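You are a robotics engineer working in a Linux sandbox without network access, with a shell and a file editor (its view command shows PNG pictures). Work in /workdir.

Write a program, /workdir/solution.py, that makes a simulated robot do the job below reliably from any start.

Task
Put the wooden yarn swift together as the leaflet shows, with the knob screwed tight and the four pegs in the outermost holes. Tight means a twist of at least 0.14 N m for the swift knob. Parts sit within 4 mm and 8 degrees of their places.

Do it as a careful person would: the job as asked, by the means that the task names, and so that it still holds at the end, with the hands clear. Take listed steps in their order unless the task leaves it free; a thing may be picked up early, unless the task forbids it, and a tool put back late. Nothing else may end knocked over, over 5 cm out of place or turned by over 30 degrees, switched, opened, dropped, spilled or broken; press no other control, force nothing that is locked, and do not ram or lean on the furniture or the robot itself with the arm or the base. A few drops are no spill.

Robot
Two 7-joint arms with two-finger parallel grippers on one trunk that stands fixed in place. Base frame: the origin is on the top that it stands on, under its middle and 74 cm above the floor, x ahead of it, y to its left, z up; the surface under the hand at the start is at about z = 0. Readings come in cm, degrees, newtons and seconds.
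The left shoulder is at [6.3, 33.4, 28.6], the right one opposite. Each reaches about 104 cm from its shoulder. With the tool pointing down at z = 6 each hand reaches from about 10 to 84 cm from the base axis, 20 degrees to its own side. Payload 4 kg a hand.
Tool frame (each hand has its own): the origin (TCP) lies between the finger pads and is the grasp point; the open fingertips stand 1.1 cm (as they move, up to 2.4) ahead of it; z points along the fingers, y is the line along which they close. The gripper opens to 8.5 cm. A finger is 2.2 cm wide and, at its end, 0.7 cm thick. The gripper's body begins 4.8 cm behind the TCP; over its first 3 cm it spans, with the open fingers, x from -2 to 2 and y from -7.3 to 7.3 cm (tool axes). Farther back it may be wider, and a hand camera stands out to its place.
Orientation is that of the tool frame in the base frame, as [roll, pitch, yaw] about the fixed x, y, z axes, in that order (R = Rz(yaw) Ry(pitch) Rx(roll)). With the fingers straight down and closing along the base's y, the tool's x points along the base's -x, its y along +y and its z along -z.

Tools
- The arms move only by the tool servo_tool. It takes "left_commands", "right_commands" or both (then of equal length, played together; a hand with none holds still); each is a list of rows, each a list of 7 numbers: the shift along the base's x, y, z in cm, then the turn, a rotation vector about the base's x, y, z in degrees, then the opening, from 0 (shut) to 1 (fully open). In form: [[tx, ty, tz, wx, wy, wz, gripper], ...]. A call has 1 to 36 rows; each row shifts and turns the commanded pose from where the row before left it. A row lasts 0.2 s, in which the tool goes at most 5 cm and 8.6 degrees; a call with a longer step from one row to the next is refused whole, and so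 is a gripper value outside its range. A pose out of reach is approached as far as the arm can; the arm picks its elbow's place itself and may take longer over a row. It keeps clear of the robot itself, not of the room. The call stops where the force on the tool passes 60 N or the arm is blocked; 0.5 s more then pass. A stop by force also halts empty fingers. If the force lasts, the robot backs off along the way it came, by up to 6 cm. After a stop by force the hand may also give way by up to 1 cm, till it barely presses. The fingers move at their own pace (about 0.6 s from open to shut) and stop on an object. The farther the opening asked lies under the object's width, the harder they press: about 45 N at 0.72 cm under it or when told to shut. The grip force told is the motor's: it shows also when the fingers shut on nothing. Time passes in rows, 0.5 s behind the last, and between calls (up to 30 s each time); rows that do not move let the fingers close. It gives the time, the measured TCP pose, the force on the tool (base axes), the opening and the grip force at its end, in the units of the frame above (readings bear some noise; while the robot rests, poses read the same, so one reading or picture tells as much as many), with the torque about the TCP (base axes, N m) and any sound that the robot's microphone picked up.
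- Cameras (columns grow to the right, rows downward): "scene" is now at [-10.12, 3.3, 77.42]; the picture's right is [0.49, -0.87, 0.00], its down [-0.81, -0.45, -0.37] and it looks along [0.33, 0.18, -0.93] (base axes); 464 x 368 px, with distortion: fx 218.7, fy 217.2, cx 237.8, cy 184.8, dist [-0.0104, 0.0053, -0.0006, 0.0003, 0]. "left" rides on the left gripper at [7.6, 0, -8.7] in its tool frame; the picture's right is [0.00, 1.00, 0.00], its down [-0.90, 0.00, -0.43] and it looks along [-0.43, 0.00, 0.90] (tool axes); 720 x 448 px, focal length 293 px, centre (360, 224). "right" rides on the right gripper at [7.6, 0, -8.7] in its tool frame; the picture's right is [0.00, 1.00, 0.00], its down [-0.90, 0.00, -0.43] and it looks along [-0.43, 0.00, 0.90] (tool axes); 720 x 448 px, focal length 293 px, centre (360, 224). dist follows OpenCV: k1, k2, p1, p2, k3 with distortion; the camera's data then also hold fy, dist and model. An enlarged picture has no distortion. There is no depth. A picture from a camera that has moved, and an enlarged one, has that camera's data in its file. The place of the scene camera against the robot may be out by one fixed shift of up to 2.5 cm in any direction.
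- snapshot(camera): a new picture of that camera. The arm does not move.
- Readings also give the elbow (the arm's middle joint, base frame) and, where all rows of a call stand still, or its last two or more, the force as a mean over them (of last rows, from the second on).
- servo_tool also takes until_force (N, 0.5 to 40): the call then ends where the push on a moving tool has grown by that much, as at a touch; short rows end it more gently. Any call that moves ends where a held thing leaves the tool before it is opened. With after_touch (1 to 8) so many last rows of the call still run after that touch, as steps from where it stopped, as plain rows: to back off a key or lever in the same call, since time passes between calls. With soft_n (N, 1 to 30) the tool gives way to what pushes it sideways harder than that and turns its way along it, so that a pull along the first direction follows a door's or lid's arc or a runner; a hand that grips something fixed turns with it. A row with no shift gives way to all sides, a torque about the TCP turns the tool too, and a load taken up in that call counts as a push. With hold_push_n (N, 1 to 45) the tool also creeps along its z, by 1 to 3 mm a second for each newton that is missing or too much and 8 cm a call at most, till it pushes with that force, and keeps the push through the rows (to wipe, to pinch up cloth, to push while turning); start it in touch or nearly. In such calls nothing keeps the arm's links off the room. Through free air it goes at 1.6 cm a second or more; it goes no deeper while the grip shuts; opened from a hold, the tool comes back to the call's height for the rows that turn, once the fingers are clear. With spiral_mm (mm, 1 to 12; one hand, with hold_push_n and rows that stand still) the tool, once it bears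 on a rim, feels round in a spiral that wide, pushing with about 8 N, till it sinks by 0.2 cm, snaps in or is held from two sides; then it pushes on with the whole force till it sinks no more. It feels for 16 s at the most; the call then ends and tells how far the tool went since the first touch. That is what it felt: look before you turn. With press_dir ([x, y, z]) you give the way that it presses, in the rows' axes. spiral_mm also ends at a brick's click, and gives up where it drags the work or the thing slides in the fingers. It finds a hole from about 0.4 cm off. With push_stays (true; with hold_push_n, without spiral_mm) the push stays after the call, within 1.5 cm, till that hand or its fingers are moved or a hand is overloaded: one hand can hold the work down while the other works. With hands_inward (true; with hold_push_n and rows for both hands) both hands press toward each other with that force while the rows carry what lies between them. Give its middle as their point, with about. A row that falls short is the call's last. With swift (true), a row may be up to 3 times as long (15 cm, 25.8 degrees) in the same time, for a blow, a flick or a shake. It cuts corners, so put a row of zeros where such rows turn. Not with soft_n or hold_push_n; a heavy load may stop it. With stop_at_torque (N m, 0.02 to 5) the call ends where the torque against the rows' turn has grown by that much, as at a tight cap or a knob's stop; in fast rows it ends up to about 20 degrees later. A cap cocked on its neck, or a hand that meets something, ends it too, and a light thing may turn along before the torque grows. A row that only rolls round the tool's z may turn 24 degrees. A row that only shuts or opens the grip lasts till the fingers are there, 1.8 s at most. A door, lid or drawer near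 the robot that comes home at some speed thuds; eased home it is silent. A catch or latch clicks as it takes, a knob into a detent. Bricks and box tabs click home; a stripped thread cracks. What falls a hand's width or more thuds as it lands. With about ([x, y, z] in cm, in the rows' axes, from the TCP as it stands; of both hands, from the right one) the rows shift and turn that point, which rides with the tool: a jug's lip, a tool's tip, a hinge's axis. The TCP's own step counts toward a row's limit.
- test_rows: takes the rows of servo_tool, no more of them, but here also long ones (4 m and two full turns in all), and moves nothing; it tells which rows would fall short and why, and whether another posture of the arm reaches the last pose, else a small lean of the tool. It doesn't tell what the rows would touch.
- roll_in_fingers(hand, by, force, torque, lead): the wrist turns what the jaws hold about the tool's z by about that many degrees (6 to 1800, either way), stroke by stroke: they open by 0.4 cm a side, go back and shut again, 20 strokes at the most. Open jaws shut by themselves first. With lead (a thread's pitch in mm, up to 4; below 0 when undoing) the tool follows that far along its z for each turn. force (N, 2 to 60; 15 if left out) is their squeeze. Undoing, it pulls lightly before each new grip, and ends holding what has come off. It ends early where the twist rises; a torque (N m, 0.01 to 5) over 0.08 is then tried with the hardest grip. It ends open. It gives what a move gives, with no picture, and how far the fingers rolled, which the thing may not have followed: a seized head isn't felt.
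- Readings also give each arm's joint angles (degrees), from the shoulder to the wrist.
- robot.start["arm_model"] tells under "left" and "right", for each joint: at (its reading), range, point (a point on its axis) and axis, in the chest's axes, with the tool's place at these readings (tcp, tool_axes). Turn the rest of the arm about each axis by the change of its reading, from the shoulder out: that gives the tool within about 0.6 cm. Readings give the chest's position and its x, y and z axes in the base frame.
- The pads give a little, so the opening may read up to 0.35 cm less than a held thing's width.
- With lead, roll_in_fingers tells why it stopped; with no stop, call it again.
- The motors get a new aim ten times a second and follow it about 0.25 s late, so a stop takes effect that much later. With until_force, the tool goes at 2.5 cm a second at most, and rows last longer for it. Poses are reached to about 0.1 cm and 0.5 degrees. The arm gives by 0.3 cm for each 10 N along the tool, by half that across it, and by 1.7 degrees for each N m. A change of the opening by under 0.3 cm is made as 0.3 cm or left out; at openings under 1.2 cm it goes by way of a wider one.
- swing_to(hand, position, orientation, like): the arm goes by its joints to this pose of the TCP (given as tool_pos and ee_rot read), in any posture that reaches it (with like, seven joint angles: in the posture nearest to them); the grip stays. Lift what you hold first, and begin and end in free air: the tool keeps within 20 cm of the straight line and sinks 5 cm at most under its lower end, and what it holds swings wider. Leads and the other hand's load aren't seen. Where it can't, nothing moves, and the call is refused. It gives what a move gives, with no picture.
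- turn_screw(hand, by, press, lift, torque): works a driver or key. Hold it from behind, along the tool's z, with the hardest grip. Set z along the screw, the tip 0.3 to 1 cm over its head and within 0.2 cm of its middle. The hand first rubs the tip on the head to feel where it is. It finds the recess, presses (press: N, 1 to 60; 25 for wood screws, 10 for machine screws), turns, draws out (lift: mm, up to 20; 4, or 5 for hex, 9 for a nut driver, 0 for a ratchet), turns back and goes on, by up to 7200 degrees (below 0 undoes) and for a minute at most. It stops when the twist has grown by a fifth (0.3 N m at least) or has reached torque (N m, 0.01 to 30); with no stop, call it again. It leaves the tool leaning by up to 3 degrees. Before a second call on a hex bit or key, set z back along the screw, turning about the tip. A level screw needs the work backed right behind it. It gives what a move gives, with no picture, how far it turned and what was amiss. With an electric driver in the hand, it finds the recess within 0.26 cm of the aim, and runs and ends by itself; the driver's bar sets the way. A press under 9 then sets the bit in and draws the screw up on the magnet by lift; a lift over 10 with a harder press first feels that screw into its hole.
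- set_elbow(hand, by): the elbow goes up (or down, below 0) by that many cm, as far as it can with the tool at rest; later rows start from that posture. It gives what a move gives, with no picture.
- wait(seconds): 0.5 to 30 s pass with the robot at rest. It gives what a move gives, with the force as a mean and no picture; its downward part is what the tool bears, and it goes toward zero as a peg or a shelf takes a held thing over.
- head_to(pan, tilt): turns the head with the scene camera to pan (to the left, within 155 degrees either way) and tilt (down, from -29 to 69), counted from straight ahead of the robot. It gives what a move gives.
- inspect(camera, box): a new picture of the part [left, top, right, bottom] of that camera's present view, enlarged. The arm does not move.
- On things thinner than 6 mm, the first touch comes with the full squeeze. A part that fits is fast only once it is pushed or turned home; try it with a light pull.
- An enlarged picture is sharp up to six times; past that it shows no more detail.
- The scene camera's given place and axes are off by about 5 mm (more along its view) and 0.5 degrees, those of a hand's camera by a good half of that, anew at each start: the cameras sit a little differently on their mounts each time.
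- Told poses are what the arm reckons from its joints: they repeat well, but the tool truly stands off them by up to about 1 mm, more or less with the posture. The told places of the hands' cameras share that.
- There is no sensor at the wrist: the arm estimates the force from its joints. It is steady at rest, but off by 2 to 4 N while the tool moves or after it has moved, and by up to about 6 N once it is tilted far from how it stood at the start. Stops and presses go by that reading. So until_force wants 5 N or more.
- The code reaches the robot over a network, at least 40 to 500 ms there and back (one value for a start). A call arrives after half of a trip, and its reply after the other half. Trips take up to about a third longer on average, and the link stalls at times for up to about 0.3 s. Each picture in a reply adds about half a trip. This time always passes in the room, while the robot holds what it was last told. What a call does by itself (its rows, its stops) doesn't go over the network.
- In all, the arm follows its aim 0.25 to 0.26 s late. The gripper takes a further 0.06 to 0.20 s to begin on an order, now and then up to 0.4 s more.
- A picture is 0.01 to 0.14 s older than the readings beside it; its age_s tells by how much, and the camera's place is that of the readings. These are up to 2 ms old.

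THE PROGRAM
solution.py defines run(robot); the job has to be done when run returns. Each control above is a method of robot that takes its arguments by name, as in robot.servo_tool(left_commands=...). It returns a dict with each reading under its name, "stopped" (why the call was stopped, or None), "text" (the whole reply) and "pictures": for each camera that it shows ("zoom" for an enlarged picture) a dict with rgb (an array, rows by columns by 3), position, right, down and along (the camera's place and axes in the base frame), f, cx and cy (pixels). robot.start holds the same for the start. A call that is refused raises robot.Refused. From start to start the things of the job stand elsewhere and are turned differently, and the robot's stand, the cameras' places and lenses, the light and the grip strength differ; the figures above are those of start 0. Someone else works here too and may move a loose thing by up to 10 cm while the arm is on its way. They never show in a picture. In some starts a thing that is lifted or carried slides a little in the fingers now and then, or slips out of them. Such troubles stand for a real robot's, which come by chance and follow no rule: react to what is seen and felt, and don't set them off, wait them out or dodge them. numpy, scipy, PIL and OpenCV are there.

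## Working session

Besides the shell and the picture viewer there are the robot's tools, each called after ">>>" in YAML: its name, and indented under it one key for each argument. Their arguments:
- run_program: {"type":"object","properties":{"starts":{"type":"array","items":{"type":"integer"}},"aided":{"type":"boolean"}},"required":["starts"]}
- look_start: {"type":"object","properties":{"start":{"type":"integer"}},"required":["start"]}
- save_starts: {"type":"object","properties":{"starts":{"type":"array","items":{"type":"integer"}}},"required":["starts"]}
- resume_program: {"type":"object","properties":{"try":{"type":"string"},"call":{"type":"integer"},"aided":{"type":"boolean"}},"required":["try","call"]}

Start 0 reads:
clock: 0.0
left_tool_pos: [49.37, 38.58, 28.78]
left_ee_rot: [180.0, -0.1, -180.0]
left_wrist_force: [0.0, 0.0, 0.0]
left_ft_torque: [0.0, 0.0, 0.0]
left_width: 8.53
left_gripper_force: 0.0
left_joint angles: [36.2, 29.6, 69.5, 88.8, -27.8, 81.1, -144.8]
left_elbow: [23.71, 21.19, 64.9]
right_tool_pos: [44.47, -11.84, 26.37]
right_ee_rot: [-180.0, 0.0, 179.9]
right_wrist_force: [0.0, 0.0, 0.0]
right_ft_torque: [0.0, 0.0, 0.0]
right_width: 8.53
right_gripper_force: 0.0
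right_joint angles: [6.4, 23.4, -32.3, 89.2, 13.0, 71.2, 139.0]
right_elbow: [22.42, -31.79, 67.32]
chest position: [-0.01, -0.02, 28.58]
chest axes: [[1.0, -0.0002, 0.0], [0.0002, 1.0, 0.0], [0.0, 0.0, 1.0]]
head pan, tilt: [29.2, 68.1]
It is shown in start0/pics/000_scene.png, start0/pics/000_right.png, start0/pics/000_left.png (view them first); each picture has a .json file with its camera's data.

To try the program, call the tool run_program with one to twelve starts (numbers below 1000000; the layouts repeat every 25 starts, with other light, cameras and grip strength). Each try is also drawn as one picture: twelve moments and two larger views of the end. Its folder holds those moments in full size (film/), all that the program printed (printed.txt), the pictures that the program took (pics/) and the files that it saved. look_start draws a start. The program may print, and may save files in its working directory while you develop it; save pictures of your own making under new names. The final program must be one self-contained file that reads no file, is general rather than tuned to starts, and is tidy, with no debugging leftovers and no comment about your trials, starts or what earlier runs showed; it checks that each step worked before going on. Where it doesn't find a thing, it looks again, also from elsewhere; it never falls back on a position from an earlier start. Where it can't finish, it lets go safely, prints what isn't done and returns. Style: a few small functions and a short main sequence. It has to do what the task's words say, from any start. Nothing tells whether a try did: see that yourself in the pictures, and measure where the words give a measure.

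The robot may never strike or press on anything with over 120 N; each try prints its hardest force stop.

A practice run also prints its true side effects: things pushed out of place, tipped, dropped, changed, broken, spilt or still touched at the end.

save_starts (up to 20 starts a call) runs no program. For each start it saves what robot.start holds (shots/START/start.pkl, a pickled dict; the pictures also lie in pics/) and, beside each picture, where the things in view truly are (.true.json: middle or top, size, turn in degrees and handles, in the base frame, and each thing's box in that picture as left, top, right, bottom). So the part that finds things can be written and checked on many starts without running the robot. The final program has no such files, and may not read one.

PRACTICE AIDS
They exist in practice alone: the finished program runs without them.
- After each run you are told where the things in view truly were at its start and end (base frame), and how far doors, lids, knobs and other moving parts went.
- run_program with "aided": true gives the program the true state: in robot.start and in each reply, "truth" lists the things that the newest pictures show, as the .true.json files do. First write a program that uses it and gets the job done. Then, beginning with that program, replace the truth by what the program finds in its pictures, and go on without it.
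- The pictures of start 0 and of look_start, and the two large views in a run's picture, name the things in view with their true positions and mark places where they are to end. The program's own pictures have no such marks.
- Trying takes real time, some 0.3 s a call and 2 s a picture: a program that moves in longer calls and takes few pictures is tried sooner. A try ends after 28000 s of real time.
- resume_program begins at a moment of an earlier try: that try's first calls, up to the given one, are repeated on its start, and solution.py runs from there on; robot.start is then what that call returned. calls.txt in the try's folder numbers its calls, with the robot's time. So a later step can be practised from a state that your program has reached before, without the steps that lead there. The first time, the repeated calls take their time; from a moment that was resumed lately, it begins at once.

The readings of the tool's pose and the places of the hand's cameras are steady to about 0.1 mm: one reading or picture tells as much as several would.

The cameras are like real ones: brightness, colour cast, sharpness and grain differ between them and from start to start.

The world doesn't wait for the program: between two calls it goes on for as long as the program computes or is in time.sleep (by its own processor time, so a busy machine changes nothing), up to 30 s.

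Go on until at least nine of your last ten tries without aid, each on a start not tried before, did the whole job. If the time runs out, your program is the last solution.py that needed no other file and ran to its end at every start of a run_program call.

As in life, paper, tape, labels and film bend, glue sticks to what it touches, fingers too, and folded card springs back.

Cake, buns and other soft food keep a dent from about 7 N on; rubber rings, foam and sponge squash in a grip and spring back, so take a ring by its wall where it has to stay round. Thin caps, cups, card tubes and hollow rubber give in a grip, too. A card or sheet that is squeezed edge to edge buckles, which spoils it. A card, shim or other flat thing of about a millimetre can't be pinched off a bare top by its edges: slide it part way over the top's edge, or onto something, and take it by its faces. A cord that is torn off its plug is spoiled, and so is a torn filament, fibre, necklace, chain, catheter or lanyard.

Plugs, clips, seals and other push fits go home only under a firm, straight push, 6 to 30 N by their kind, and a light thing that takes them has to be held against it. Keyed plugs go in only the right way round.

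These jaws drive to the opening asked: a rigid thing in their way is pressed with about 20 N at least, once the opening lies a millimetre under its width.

```bash
cd /workdir; ls -laR . | head -50; cat start0/pics/*.json; nproc; python3 -c "import cv2, scipy, numpy; print(cv2.__version__, scipy.__version__, numpy.__version__)"
```

```text
.:
total 16
drwxr-xr-x  4 agent agent 4096 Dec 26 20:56 .
drwxr-xr-x 22 root  root  4096 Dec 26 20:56 ..
drwxr-xr-x  2 agent agent 4096 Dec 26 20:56 pics
drwxr-xr-x  3 agent agent 4096 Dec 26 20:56 start0

./pics:
total 8
drwxr-xr-x 2 agent agent 4096 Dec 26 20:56 .
drwxr-xr-x 4 agent agent 4096 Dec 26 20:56 ..

./start0:
total 12
drwxr-xr-x 3 agent agent 4096 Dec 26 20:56 .
drwxr-xr-x 4 agent agent 4096 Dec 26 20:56 ..
drwxr-xr-x 2 agent agent 4096 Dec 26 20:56 pics

./start0/pics:
total 1232
drwxr-xr-x 2 agent agent   4096 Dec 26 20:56 .
drwxr-xr-x 3 agent agent   4096 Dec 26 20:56 ..
-rw-r--r-- 1 agent agent    190 Jan  1  1970 000_left.json
-rw-r--r-- 1 agent agent 452050 Jan  1  1970 000_left.png
-rw-r--r-- 1 agent agent    194 Jan  1  1970 000_right.json
-rw-r--r-- 1 agent agent 482330 Jan  1  1970 000_right.png
-rw-r--r-- 1 agent agent    272 Jan  1  1970 000_scene.json
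-rw-r--r-- 1 agent agent 301128 Jan  1  1970 000_scene.png
{"position": [41.8, 38.59, 37.51], "right": [0.0007, 1.0, 0.0005], "down": [0.9031, -0.0008, 0.4293], "along": [0.4293, 0.0002, -0.9031], "f": 292.7, "cx": 360.0, "cy": 224.0, "age_s": 0.03}{"position": [36.84, -11.89, 35.05], "right": [0.0027, 1.0, -0.0005], "down": [0.9029, -0.0022, 0.4299], "along": [0.4299, -0.0016, -0.9029], "f": 292.7, "cx": 360.0, "cy": 224.0, "age_s": 0.04}{"position": [-10.12, 3.3, 77.42], "right": [0.4879, -0.8729, 0.0], "down": [-0.8097, -0.4526, -0.3735], "along": [0.326, 0.1822, -0.9276], "f": 218.7, "cx": 237.8, "cy": 184.8, "fy": 217.2, "dist": [-0.0104, 0.0053, -0.0006, 0.0003, 0], "model": "radial", "age_s": 0.045}2
4.12.0 1.16.1 2.3.5
```

View /workdir/start0/pics/000_scene.png

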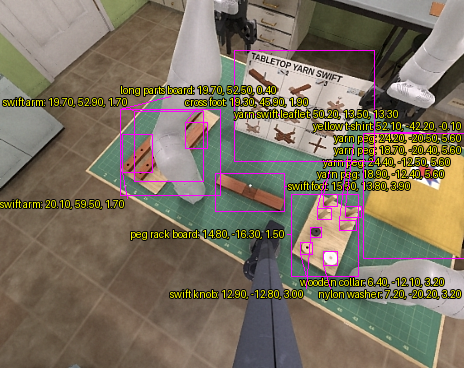

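View /workdir/start0/pics/000_right.png

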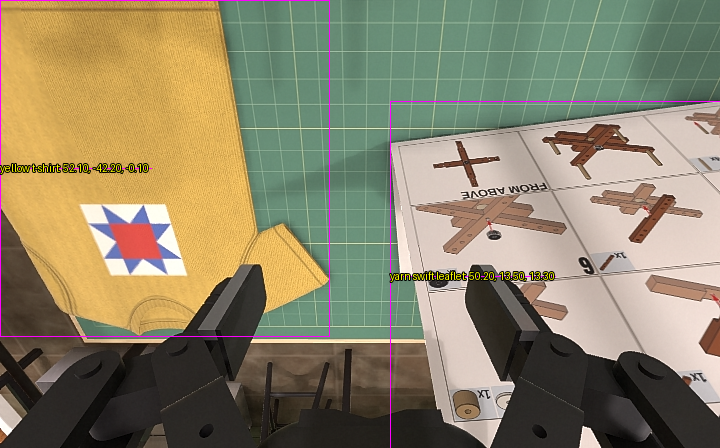

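View /workdir/start0/pics/000_left.png

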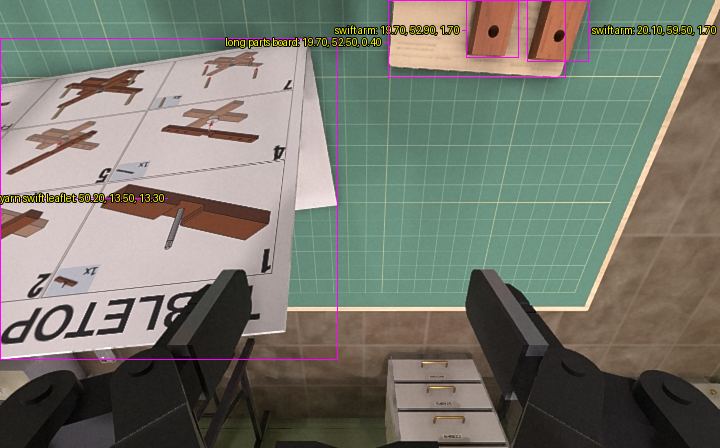

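>>> save_starts:
  starts: [0,1,2,3,4,5,6,7,8,9,10,11,12]

```text
shots/0: start.pkl, pics/000_scene.true.json, pics/000_right.true.json, pics/000_left.true.json
shots/1: start.pkl, 
shots/2: start.pkl, pics/000_scene.true.json, pics/000_right.true.json, pics/000_left.true.json
shots/3: start.pkl, pics/000_scene.true.json, pics/000_right.true.json, pics/000_left.true.json
shots/4: start.pkl, pics/000_scene.true.json, pics/000_right.true.json, pics/000_left.true.json
shots/5: start.pkl, pics/000_scene.true.json, pics/000_right.true.json, pics/000_left.true.json
shots/6: start.pkl, pics/000_scene.true.json, pics/000_right.true.json, pics/000_left.true.json
shots/7: start.pkl, pics/000_scene.true.json, pics/000_right.true.json, pics/000_left.true.json
shots/8: start.pkl, pics/000_scene.true.json, pics/000_right.true.json, pics/000_left.true.json
shots/9: start.pkl, pics/000_scene.true.json, pics/000_right.true.json, pics/000_left.true.json
shots/10: start.pkl, pics/000_scene.true.json, pics/000_right.true.json, pics/000_left.true.json
shots/11: start.pkl, pics/000_scene.true.json, pics/000_right.true.json, pics/000_left.true.json
shots/12: start.pkl, pics/000_scene.true.json, pics/000_right.true.json, pics/000_left.true.json
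```

```bash
cd /workdir; cat > solution.py <<'EOF'
import numpy as np
from PIL import Image
def run(robot):
    s = robot.start
    for k,v in s.items():
        if k not in ('pictures',): print(k, v)
    for k,v in s['pictures'].items(): print(k, {a:b for a,b in v.items() if a!='rgb'})
    r = robot.inspect(camera='scene', box=[230,45,380,165])
    print(r['text'])
    print({a:b for a,b in r['pictures']['zoom'].items() if a!='rgb'})
    r = robot.inspect(camera='scene', box=[235,55,310,115])
    r = robot.inspect(camera='scene', box=[295,70,370,130])
    r = robot.inspect(camera='scene', box=[235,95,310,155])
    r = robot.inspect(camera='scene', box=[285,105,360,165])
    r = robot.inspect(camera='scene', box=[210,160,290,220])
    r = robot.inspect(camera='scene', box=[280,190,370,280])
    r = robot.inspect(camera='scene', box=[115,105,225,200])
EOF
```

```text
(no output)
```

>>> run_program:
  starts: [0]
  aided: true

```text
start 0: the program ran to its end; ended at 2 s after 8 calls; force stops 0; side effects: none; picture: runs/002_start0/film.png
truly, at the start (base frame, cm): swift foot middle [15.5, 13.8, 3.9], turned -85.0 degrees; cross foot middle [19.3, 45.9, 1.9], turned -3.0 degrees; swift arm middle [19.7, 52.9, 1.7], turned -3.0 degrees; swift arm middle [20.1, 59.5, 1.7], turned -3.0 degrees; wooden collar middle [6.4, -12.1, 3.2], turned -91.0 degrees; nylon washer middle [7.2, -20.2, 3.2], turned -91.0 degrees; yarn peg middle [18.9, -12.4, 5.6], turned -91.0 degrees; yarn peg middle [24.4, -12.5, 5.6], turned -91.0 degrees; yarn peg middle [18.7, -20.4, 5.6], turned -91.0 degrees; yarn peg middle [24.2, -20.5, 5.6], turned -91.0 degrees; swift knob middle [12.9, -12.8, 3.0], turned -91.0 degrees; yarn swift leaflet middle [50.2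, 13.5, 13.3], turned -83.0 degrees; peg rack board middle [14.8, -16.3, 1.5], turned -91.0 degrees; yellow t-shirt middle [52.1, -42.2, -0.1], its own corners (two of the hem, then the upper outer ends) [[28.9, -25.9, 0.2], [28.9, -59.2, 0.2], [63.3, -60.4, -8.7], [63.6, -17.3, 0.3]], the middle of its top edge [72.4, -42.5, 0.2], 100% lying open; long parts board middle [19.7, 52.5, 0.4], turned -93.0 degrees
truly, at the end (base frame, cm): swift foot middle [15.5, 13.8, 3.9], turned -85.0 degrees; cross foot middle [19.3, 45.9, 1.9], turned -3.0 degrees; swift arm middle [19.7, 52.9, 1.7], turned -3.0 degrees; swift arm middle [20.1, 59.5, 1.7], turned -3.0 degrees; wooden collar middle [6.4, -12.1, 3.2], turned -91.0 degrees; nylon washer middle [7.2, -20.2, 3.2], turned -91.0 degrees; yarn peg middle [18.9, -12.4, 5.6], turned -91.0 degrees; yarn peg middle [24.4, -12.5, 5.6], turned -91.0 degrees; yarn peg middle [18.7, -20.4, 5.6], turned -91.0 degrees; yarn peg middle [24.2, -20.5, 5.6], turned -91.0 degrees; swift knob middle [12.9, -12.8, 3.0], turned -91.0 degrees; yarn swift leaflet middle [50.2, 13.5, 13.3], turned -83.0 degrees; peg rack board middle [14.8, -16.3, 1.5], turned -91.0 degrees; yellow t-shirt middle [52.1, -42.2, -0.1], its own corners (two of the hem, then the upper outer ends) [[28.9, -25.9, 0.2], [28.9, -59.2, 0.2], [63.3, -60.4, -8.7], [63.6, -17.3, 0.3]], the middle of its top edge [72.4, -42.5, 0.2], 100% lying open; long parts board middle [19.7, 52.5, 0.4], turned -93.0 degrees
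, -27.83, 81.14, -144.8], 'range': [[-175.0, 175.0], [-126.0, 126.0], [-175.0, 175.0], [2.0, 145.0], [-175.0, 175.0], [-117.0, 117.0], [-175.0, 175.0]], 'point': [[6.0, 33.0, -12.83], [6.32, 33.43, 0.0], [15.07, 27.82, 18.31], [23.72, 21.2, 36.31], [40.83, 32.59, 32.79], [49.4, 38.61, 31.15], [49.39, 38.59, 14.4]], 'axis': [[0.0, 0.0, -1.0], [0.5908, 0.8068, 0.0], [0.3979, -0.2914, 0.8699], [-0.4505, 0.764, 0.462], [0.8072, 0.5696, -0.1548], [-0.5765, 0.8171, 0.0008], [-0.0012, 0.0002, -1.0]], 'slides': [False, False, False, False, False, False, False], 'tcp': [49.37, 38.6, 0.2], 'tool_axes': [[-1.0, 0.0, 0.0012], [0.0, 1.0, 0.0002], [-0.0012, 0.0002, -1.0]]}, 'right': {'at': [6.42, 23.4, -32.34, 89.22, 12.98, 71.2, 139.04], 'range': [[-175.0, 175.0], [-126.0, 126.0], [-175.0, 175.0], [2.0, 145.0], [-175.0, 175.0], [-117.0, 117.0], [-175.0, 175.0]], 'point': [[6.0, -33.0, -12.83], [6.06, -33.53, 0.0], [14.43, -33.23, 19.31], [22.37, -31.8, 38.75], [36.92, -18.4, 32.16], [44.49, -11.83, 28.73], [44.47, -11.83, 11.99]], 'axis': [[0.0, 0.0, 1.0], [-0.1119, 0.9937, 0.0], [-0.3947, -0.0444, -0.9177], [-0.5824, 0.7847, 0.2125], [-0.716, -0.6189, 0.323], [-0.654, 0.7565, 0.0], [0.0006, 0.0006, 1.0]], 'slides': [False, False, False, False, False, False, False], 'tcp': [44.46, -11.83, -2.22], 'tool_axes': [[-1.0, 0.0021, 0.0006], [0.0021, 1.0, -0.0006], [-0.0006, -0.0006, -1.0]]}}
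scene {'position': array([-10.12,   3.3 ,  77.42]), 'right': array([ 0.4879, -0.8729,  0.    ]), 'down': array([-0.8097, -0.4526, -0.3735]), 'along': array([ 0.326 ,  0.1822, -0.9276]), 'f': 218.7, 'cx': 237.8, 'cy': 184.8, 'fy': 217.2, 'dist': array([-0.0104,  0.0053, -0.0006,  0.0003,  0.    ]), 'model': 'radial', 'age_s': 0.045}
right {'position': array([ 36.84, -11.89,  35.05]), 'right': array([ 2.7e-03,  1.0e+00, -5.0e-04]), 'down': array([ 0.9029, -0.0022,  0.4299]), 'along': array([ 0.4299, -0.0016, -0.9029]), 'f': 292.7, 'cx': 360.0, 'cy': 224.0, 'age_s': 0.04}
left {'position': array([41.8 , 38.59, 37.51]), 'right': array([7.e-04, 1.e+00, 5.e-04]), 'down': array([ 9.031e-01, -8.000e-04,  4.293e-01]), 'along': array([ 4.293e-01,  2.000e-04, -9.031e-01]), 'f': 292.7, 'cx': 360.0, 'cy': 224.0, 'age_s': 0.03}
3.08 times; it has an f, cx and cy of its own
{'position': array([-10.12,   3.29,  77.42]), 'right': array([ 0.4881, -0.8728,  0.    ]), 'down': array([-0.8096, -0.4528, -0.3735]), 'along': array([ 0.326 ,  0.1823, -0.9276]), 'f': 674.0, 'cx': 24.0, 'cy': 435.1, 'age_s': 0.045}
```

```bash
cd /workdir; ls -R runs shots/0 shots/1; cat runs/002_start0/printed.txt | cut -c1-1500; cat runs/002_start0/calls.txt; cat shots/0/pics/000_scene.true.json
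```

```text
runs:
002_start0

runs/002_start0:
calls.txt
film
film.png
pics
printed.txt
solution.py

runs/002_start0/film:
00_0s.png
01_0s.png
02_0s.png
03_0s.png
04_0s.png
05_0s.png
06_2s.png
07_2s.png
08_2s.png
09_2s.png
10_2s.png
11_2s.png

runs/002_start0/pics:
000_left.json
000_left.png
000_right.json
000_right.png
000_scene.json
000_scene.png
001_zoom.json
001_zoom.png
002_zoom.json
002_zoom.png
003_zoom.json
003_zoom.png
004_zoom.json
004_zoom.png
005_zoom.json
005_zoom.png
006_zoom.json
006_zoom.png
007_zoom.json
007_zoom.png
008_zoom.json
008_zoom.png

shots/0:
pics
start.pkl

shots/0/pics:
000_left.json
000_left.png
000_left.true.json
000_right.json
000_right.png
000_right.true.json
000_scene.json
000_scene.png
000_scene.true.json

shots/1:
pics
start.pkl

shots/1/pics:
000_left.json
000_left.png
000_right.json
000_right.png
000_scene.json
000_scene.png
stopped None
text clock: 0.0
left_tool_pos: [49.37, 38.58, 28.78]
left_ee_rot: [180.0, -0.1, -180.0]
left_wrist_force: [0.0, 0.0, 0.0]
left_ft_torque: [0.0, 0.0, 0.0]
left_width: 8.53
left_gripper_force: 0.0
left_joint angles: [36.2, 29.6, 69.5, 88.8, -27.8, 81.1, -144.8]
left_elbow: [23.71, 21.19, 64.9]
right_tool_pos: [44.47, -11.84, 26.37]
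right_ee_rot: [-180.0, 0.0, 179.9]
right_wrist_force: [0.0, 0.0, 0.0]
right_ft_torque: [0.0, 0.0, 0.0]
right_width: 8.53
right_gripper_force: 0.0
right_joint angles: [6.4, 23.4, -32.3, 89.2, 13.0, 71.2, 139.0]
right_elbow: [22.42, -31.79, 67.32]
chest position: [-0.01, -0.02, 28.58]
chest axes: [[1.0, -0.0002, 0.0], [0.0002, 1.0, 0.0], [0.0, 0.0, 1.0]]
head pan, tilt: [29.2, 68.1]
clock 0.0
left_tool_pos [49.37, 38.58, 28.78]
left_ee_rot [180.0, -0.1, -180.0]
left_wrist_force [0.0, 0.0, 0.0]
left_ft_torque [0.0, 0.0, 0.0]
left_width 8.53
left_gripper_force 0.0
left_joint angles [36.2, 29.6, 69.5, 88.8, -27.8, 81.1, -144.8]
left_elbow [23.71, 21.19, 64.9]
right_tool_pos [44.47, -11.84, 26.37]
right_ee_rot [-180.0, 0.0, 179.9]
right_wrist_force [0.0, 0.0, 0.0]
right_ft_torque [0.0, 0.0, 0.0]
right_width 8.53
right_gripper_force 0.0
right_joint angles [6.4, 23.4, -32.3, 89.2, 13.0, 71.2, 139.0]
right_elbow [22.42, -31.79, 67.32]
chest position [-0.01, -0.02, 28.58]
chest axes [[1.0, -0.0002, 0.0], [0.0002, 1.0, 0.0], [0.0, 0.0, 1.0]]
head pan, tilt [29.2, 68.1]
truth [{'name': 'swift foot', 'centre': [15.5, 13.8, 3.9], 'size': [26.0, 4.4, 7.8], 'yaw': -85.0, 'tilt': 0, 'foot_top_z': [0.0, 7.8]}, {'name': 'cross foot', 'centre': [19.3, 45.9, 1.9], 'size': [26.0, 4.4, 2.2], 'yaw': -3.0, 'tilt': 180, 'foot_top_z': [0.8, 3.0]}, {'name': 'swift arm', 'centre': [19.7, 52.9, 1.7], 'size': [40.0, 3.4, 1.8], 'yaw': -3.0, 'tilt': 0, 'foot_top_z': [0.8, 2.6]}, {'name': 'swift arm', 'centre': [20.1, 59.5, 1.7], 'size': [40.0, 3.4, 1.8], 'yaw': -3.0, 'tilt': 180, 'foot_top_z': [0.8, 2.6]}, {'name': 'wooden collar', 'centre': [6.4, -12.1, 3.2], 'size': [3.6, 3.6, 2.2], 'yaw': -91.0, 'tilt': 0, 'foot_top_z': [2.1, 4.3]}, {'name': 'nylon washer', 'centre': [7.2, -20.2, 3.2], 'size': [4.4,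 4.4, 0.5], 'yaw': -91.0, 'tilt': 0, 'foot_top_z': [2.9, 3.4]}, {'name': 'yarn peg', 'centre': [18.9, -12.4, 5.6], 'size': [1.6, 1.6, 10.1], 'yaw': -91.0, 'tilt': 0, 'foot_top_z': [0.5, 10.6]}, {'name': 'yarn peg', 'centre': [24.4, -12.5, 5.6], 'size': [1.6, 1.6, 10.1], 'yaw': -91.0, 'tilt': 0, 'foot_top_z': [0.5, 10.6]}, {'name': 'yarn peg', 'centre': [18.7, -20.4, 5.6], 'size': [1.6, 1.6, 10.1], 'yaw': -91.0, 'tilt': 0, 'foot_top_z': [0.5, 10.6]}, {'name': 'yarn peg', 'centre': [24.2, -20.5, 5.6], 'size': [1.6, 1.6, 10.1], 'yaw': -91.0, 'tilt': 0, 'foot_top_z': [0.5, 10.6]}, {'name': 'swift knob', 'centre': [12.9, -12.8, 3.0], 'size': [3.1, 3.1, 1.8], 'yaw': -91.0, 'tilt': 0, 'foot_top_z': [2.1, 3.9]}, {'name': 'yarn swift leaflet', 'centre': [50.2, 13.5, 13.3], 
arm_model {'left': {'at': [36.22, 29.55, 69.5, 88.83, -27.83, 81.14, -144.8], 'range': [[-175.0, 175.0], [-126.0, 126.0], [-175.0, 175.0], [2.0, 145.0], [-175.0, 175.0], [-117.0, 117.0], [-175.0, 175.0]], 'point': [[6.0, 33.0, -12.83], [6.32, 33.43, 0.0], [15.07, 27.82, 18.31], [23.72, 21.2, 36.31], [40.83, 32.59, 32.79], [49.4, 38.61, 31.15], [49.39, 38.59, 14.4]], 'axis': [[0.0, 0.0, -1.0], [0.5908, 0.8068, 0.0], [0.3979, -0.2914, 0.8699], [-0.4505, 0.764, 0.462], [0.8072, 0.5696, -0.1548], [-0.5765, 0.8171, 0.0008], [-0.0012, 0.0002, -1.0]], 'slides': [False, False, False, False, False, False, False], 'tcp': [49.37, 38.6, 0.2], 'tool_axes': [[-1.0, 0.0, 0.0012], [0.0, 1.0, 0.0002], [-0.0012, 0.0002, -1.0]]}, 'right': {'at': [6.42, 23.4, -32.34, 89.22, 12.98, 71.2, 139.04], 'range': [[-175.0, 175.0], [-126.0, 126.0], [-175.0, 175.0], [2.0, 145.0], [-175.0, 175.0], [-117.0, 117.0], [-175.0, 175.0]], 'point': [[6.0, -33.0, -12.83], [6.06, -33.53, 0.0], [14.43, -33.23, 19.31], [22.37, -31.8, 38.75], [36.92, -18.4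, 32.16], [44.49, -11.83, 28.73], [44.47, -11.83, 11.99]], 'axis': [[0.0, 0.0, 1.0], [-0.1119, 0.9937, 0.0], [-0.3947, -0.0444, -0.9177], [-0.5824, 0.7847, 0.2125], [-0.716, -0.6189, 0.323], [-0.654, 0.7565, 0.0], [0.0006, 0.0006, 1.0]], 'slides': [False, False, False, False, False, False, False], 'tcp': [44.46, -11.83, -2.22], 'tool_axes': [[-1.0, 0.0021, 0.0006], [0.0021, 1.0, -0.0006], [-0.0006, -0.0006, -1.0]]}}
scene {'position': array([-10.12,   3.3 ,  77.42]), 'right': array([ 0.4879, -0.8729,  0.    ]), 'down': array([-0.8097, -0.4526, -0.3735]), 'along': array([ 0.326 ,  0.1822, -0.9276]), 'f': 218.7, 'cx': 237.8, 'cy': 184.8, 'fy': 217.2, 'dist': array([-0.0104,  0.0053, -0.0006,  0.0003,  0.    ]), 'model': 'radial', 'age_s': 0.045}
right {'position': array([ 36.84, -11.89,  35.05]), 'right': array([ 2.7e-03,  1.0e+00, -5.0e-04]), 'down': array([ 0.9029, -0.0022,  0.4299]), 'along': array([ 0.4299, -0.0016, -0.9029]), 'f': 292.7, 'cx': 360.0, 'cy': 224.0, 'age_s': 0.04}
left {'position': array([41.8 , 38.59, 37.51]), 'right': array([7.e-04, 1.e+00, 5.e-04]), 'down': array([ 9.031e-01, -8.000e-04,  4.293e-01]), 'along': array([ 4.293e-01,  2.000e-04, -9.031e-01]), 'f': 292.7, 'cx': 360.0, 'cy': 224.0, 'age_s': 0.03}
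3.08 times; it has an f, cx and cy of its own
{'position': array([-10.12,   3.29,  77.42]), 'right': array([ 0.4881, -0.8728,  0.    ]), 'down': array([-0.8096, -0.4528, -0.3735]), 'along': array([ 0.326 ,  0.1823, -0.9276]), 'f': 674.0, 'cx': 24.0, 'cy': 435.1, 'age_s': 0.045}
1 0.1 s inspect
2 0.3 s inspect
3 0.6 s inspect
4 0.8 s inspect
5 1.1 s inspect
6 1.3 s inspect
7 1.5 s inspect
8 1.8 s inspect
{"time_s": 0.0, "things": [{"name": "swift foot", "centre": [15.5, 13.8, 3.9], "size": [26.0, 4.4, 7.8], "yaw": -85.0, "tilt": 0, "foot_top_z": [0.0, 7.8], "box": [215, 173, 284, 211]}, {"name": "cross foot", "centre": [19.3, 45.9, 1.9], "size": [26.0, 4.4, 2.2], "yaw": -3.0, "tilt": 180, "foot_top_z": [0.8, 3.0], "box": [185, 122, 207, 148]}, {"name": "swift arm", "centre": [19.7, 52.9, 1.7], "size": [40.0, 3.4, 1.8], "yaw": -3.0, "tilt": 0, "foot_top_z": [0.8, 2.6], "box": [134, 111, 203, 181]}, {"name": "swift arm", "centre": [20.1, 59.5, 1.7], "size": [40.0, 3.4, 1.8], "yaw": -3.0, "tilt": 180, "foot_top_z": [0.8, 2.6], "box": [122, 134, 152, 172]}, {"name": "wooden collar", "centre": [6.4, -12.1, 3.2], "size": [3.6, 3.6, 2.2], "yaw": -91.0, "tilt": 0, "foot_top_z": [2.1, 4.3], "box": [300, 242, 312, 254]}, {"name": "nylon washer", "centre": [7.2, -20.2, 3.2], "size": [4.4, 4.4, 0.5], "yaw": -91.0, "tilt": 0, "foot_top_z": [2.9, 3.4], "box": [323, 251, 337, 265]}, {"name": "yarn peg", "centre": [18.9, -12.4, 5.6], "size": [1.6, 1.6, 10.1], "yaw": -91.0, "tilt": 0, "foot_top_z": [0.5, 10.6], "box": [317, 208, 331, 219]}, {"name": "yarn peg", "centre": [24.4, -12.5, 5.6], "size": [1.6, 1.6, 10.1], "yaw": -91.0, "tilt": 0, "foot_top_z": [0.5, 10.6], "box": [323, 194, 337, 206]}, {"name": "yarn peg", "centre": [18.7, -20.4, 5.6], "size": [1.6, 1.6, 10.1], "yaw": -91.0, "tilt":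 0, "foot_top_z": [0.5, 10.6], "box": [339, 220, 356, 230]}, {"name": "yarn peg", "centre": [24.2, -20.5, 5.6], "size": [1.6, 1.6, 10.1], "yaw": -91.0, "tilt": 0, "foot_top_z": [0.5, 10.6], "box": [345, 206, 361, 217]}, {"name": "swift knob", "centre": [12.9, -12.8, 3.0], "size": [3.1, 3.1, 1.8], "yaw": -91.0, "tilt": 0, "foot_top_z": [2.1, 3.9], "box": [310, 227, 321, 237]}, {"name": "yarn swift leaflet", "centre": [50.2, 13.5, 13.3], "size": [42.0, 19.3, 26.5], "yaw": -83.0, "tilt": 0, "foot_top_z": [0.0, 26.5], "box": [234, 50, 374, 161]}, {"name": "peg rack board", "centre": [14.8, -16.3, 1.5], "size": [15.0, 24.0, 2.9], "yaw": -91.0, "tilt": 0, "foot_top_z": [0.0, 2.9], "box": [291, 194, 358, 276]}, {"name": "yellow t-shirt", "centre": [52.1, -42.2, -0.1], "corners": [[68.6, -58.8, -0.3], [63.6, -17.3, 0.3], [28.9, -25.9, 0.2], [28.9, -59.2, 0.2]], "top_z": 0.7, "own_corners": [[28.9, -25.9, 0.2], [28.9, -59.2, 0.2], [63.3, -60.4, -8.7], [63.6, -17.3, 0.3]], "lies_open": 1.0, "neck": [72.4, -42.5, 0.2], "box": [363, 133, 474, 258]}, {"name": "long parts board", "centre": [19.7, 52.5, 0.4], "size": [19.0, 43.0, 0.8], "yaw": -93.0, "tilt": 0, "foot_top_z": [0.0, 0.8], "box": [120, 109, 220, 195]}]}
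```

View /workdir/runs/002_start0/film.png

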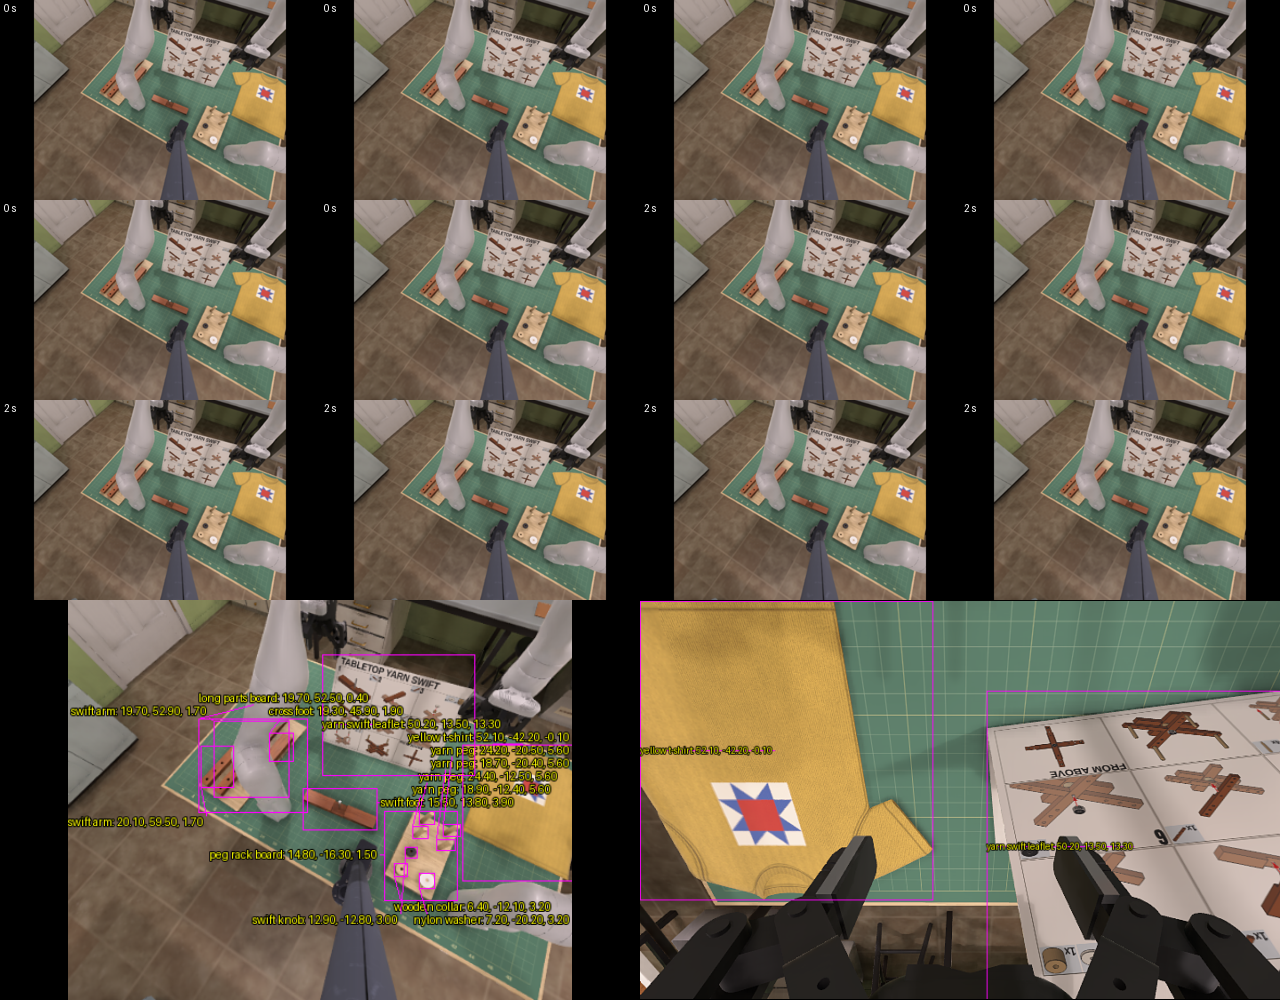

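```bash
cd /workdir; cat > mont.py <<'EOF'
import sys
from PIL import Image
def mont(files, out, cols=2, scale=1.0):
    ims=[Image.open(f).convert('RGB') for f in files]
    ims=[i.resize((int(i.width*scale),int(i.height*scale)),Image.LANCZOS) for i in ims]
    w=max(i.width for i in ims);h=max(i.height for i in ims)
    rows=(len(ims)+cols-1)//cols
    M=Image.new('RGB',(w*cols,h*rows))
    for k,i in enumerate(ims): M.paste(i,((k%cols)*w,(k//cols)*h))
    M.save(out)
if __name__=='__main__':
    mont(sys.argv[4:],sys.argv[1],int(sys.argv[2]),float(sys.argv[3]))
EOF
python3 mont.py /tmp/a.png 2 1.6 runs/002_start0/pics/00[2-5]_zoom.png; python3 mont.py /tmp/b.png 2 1.6 runs/002_start0/pics/00[1678]_zoom.png
```

```text
(no output)
```

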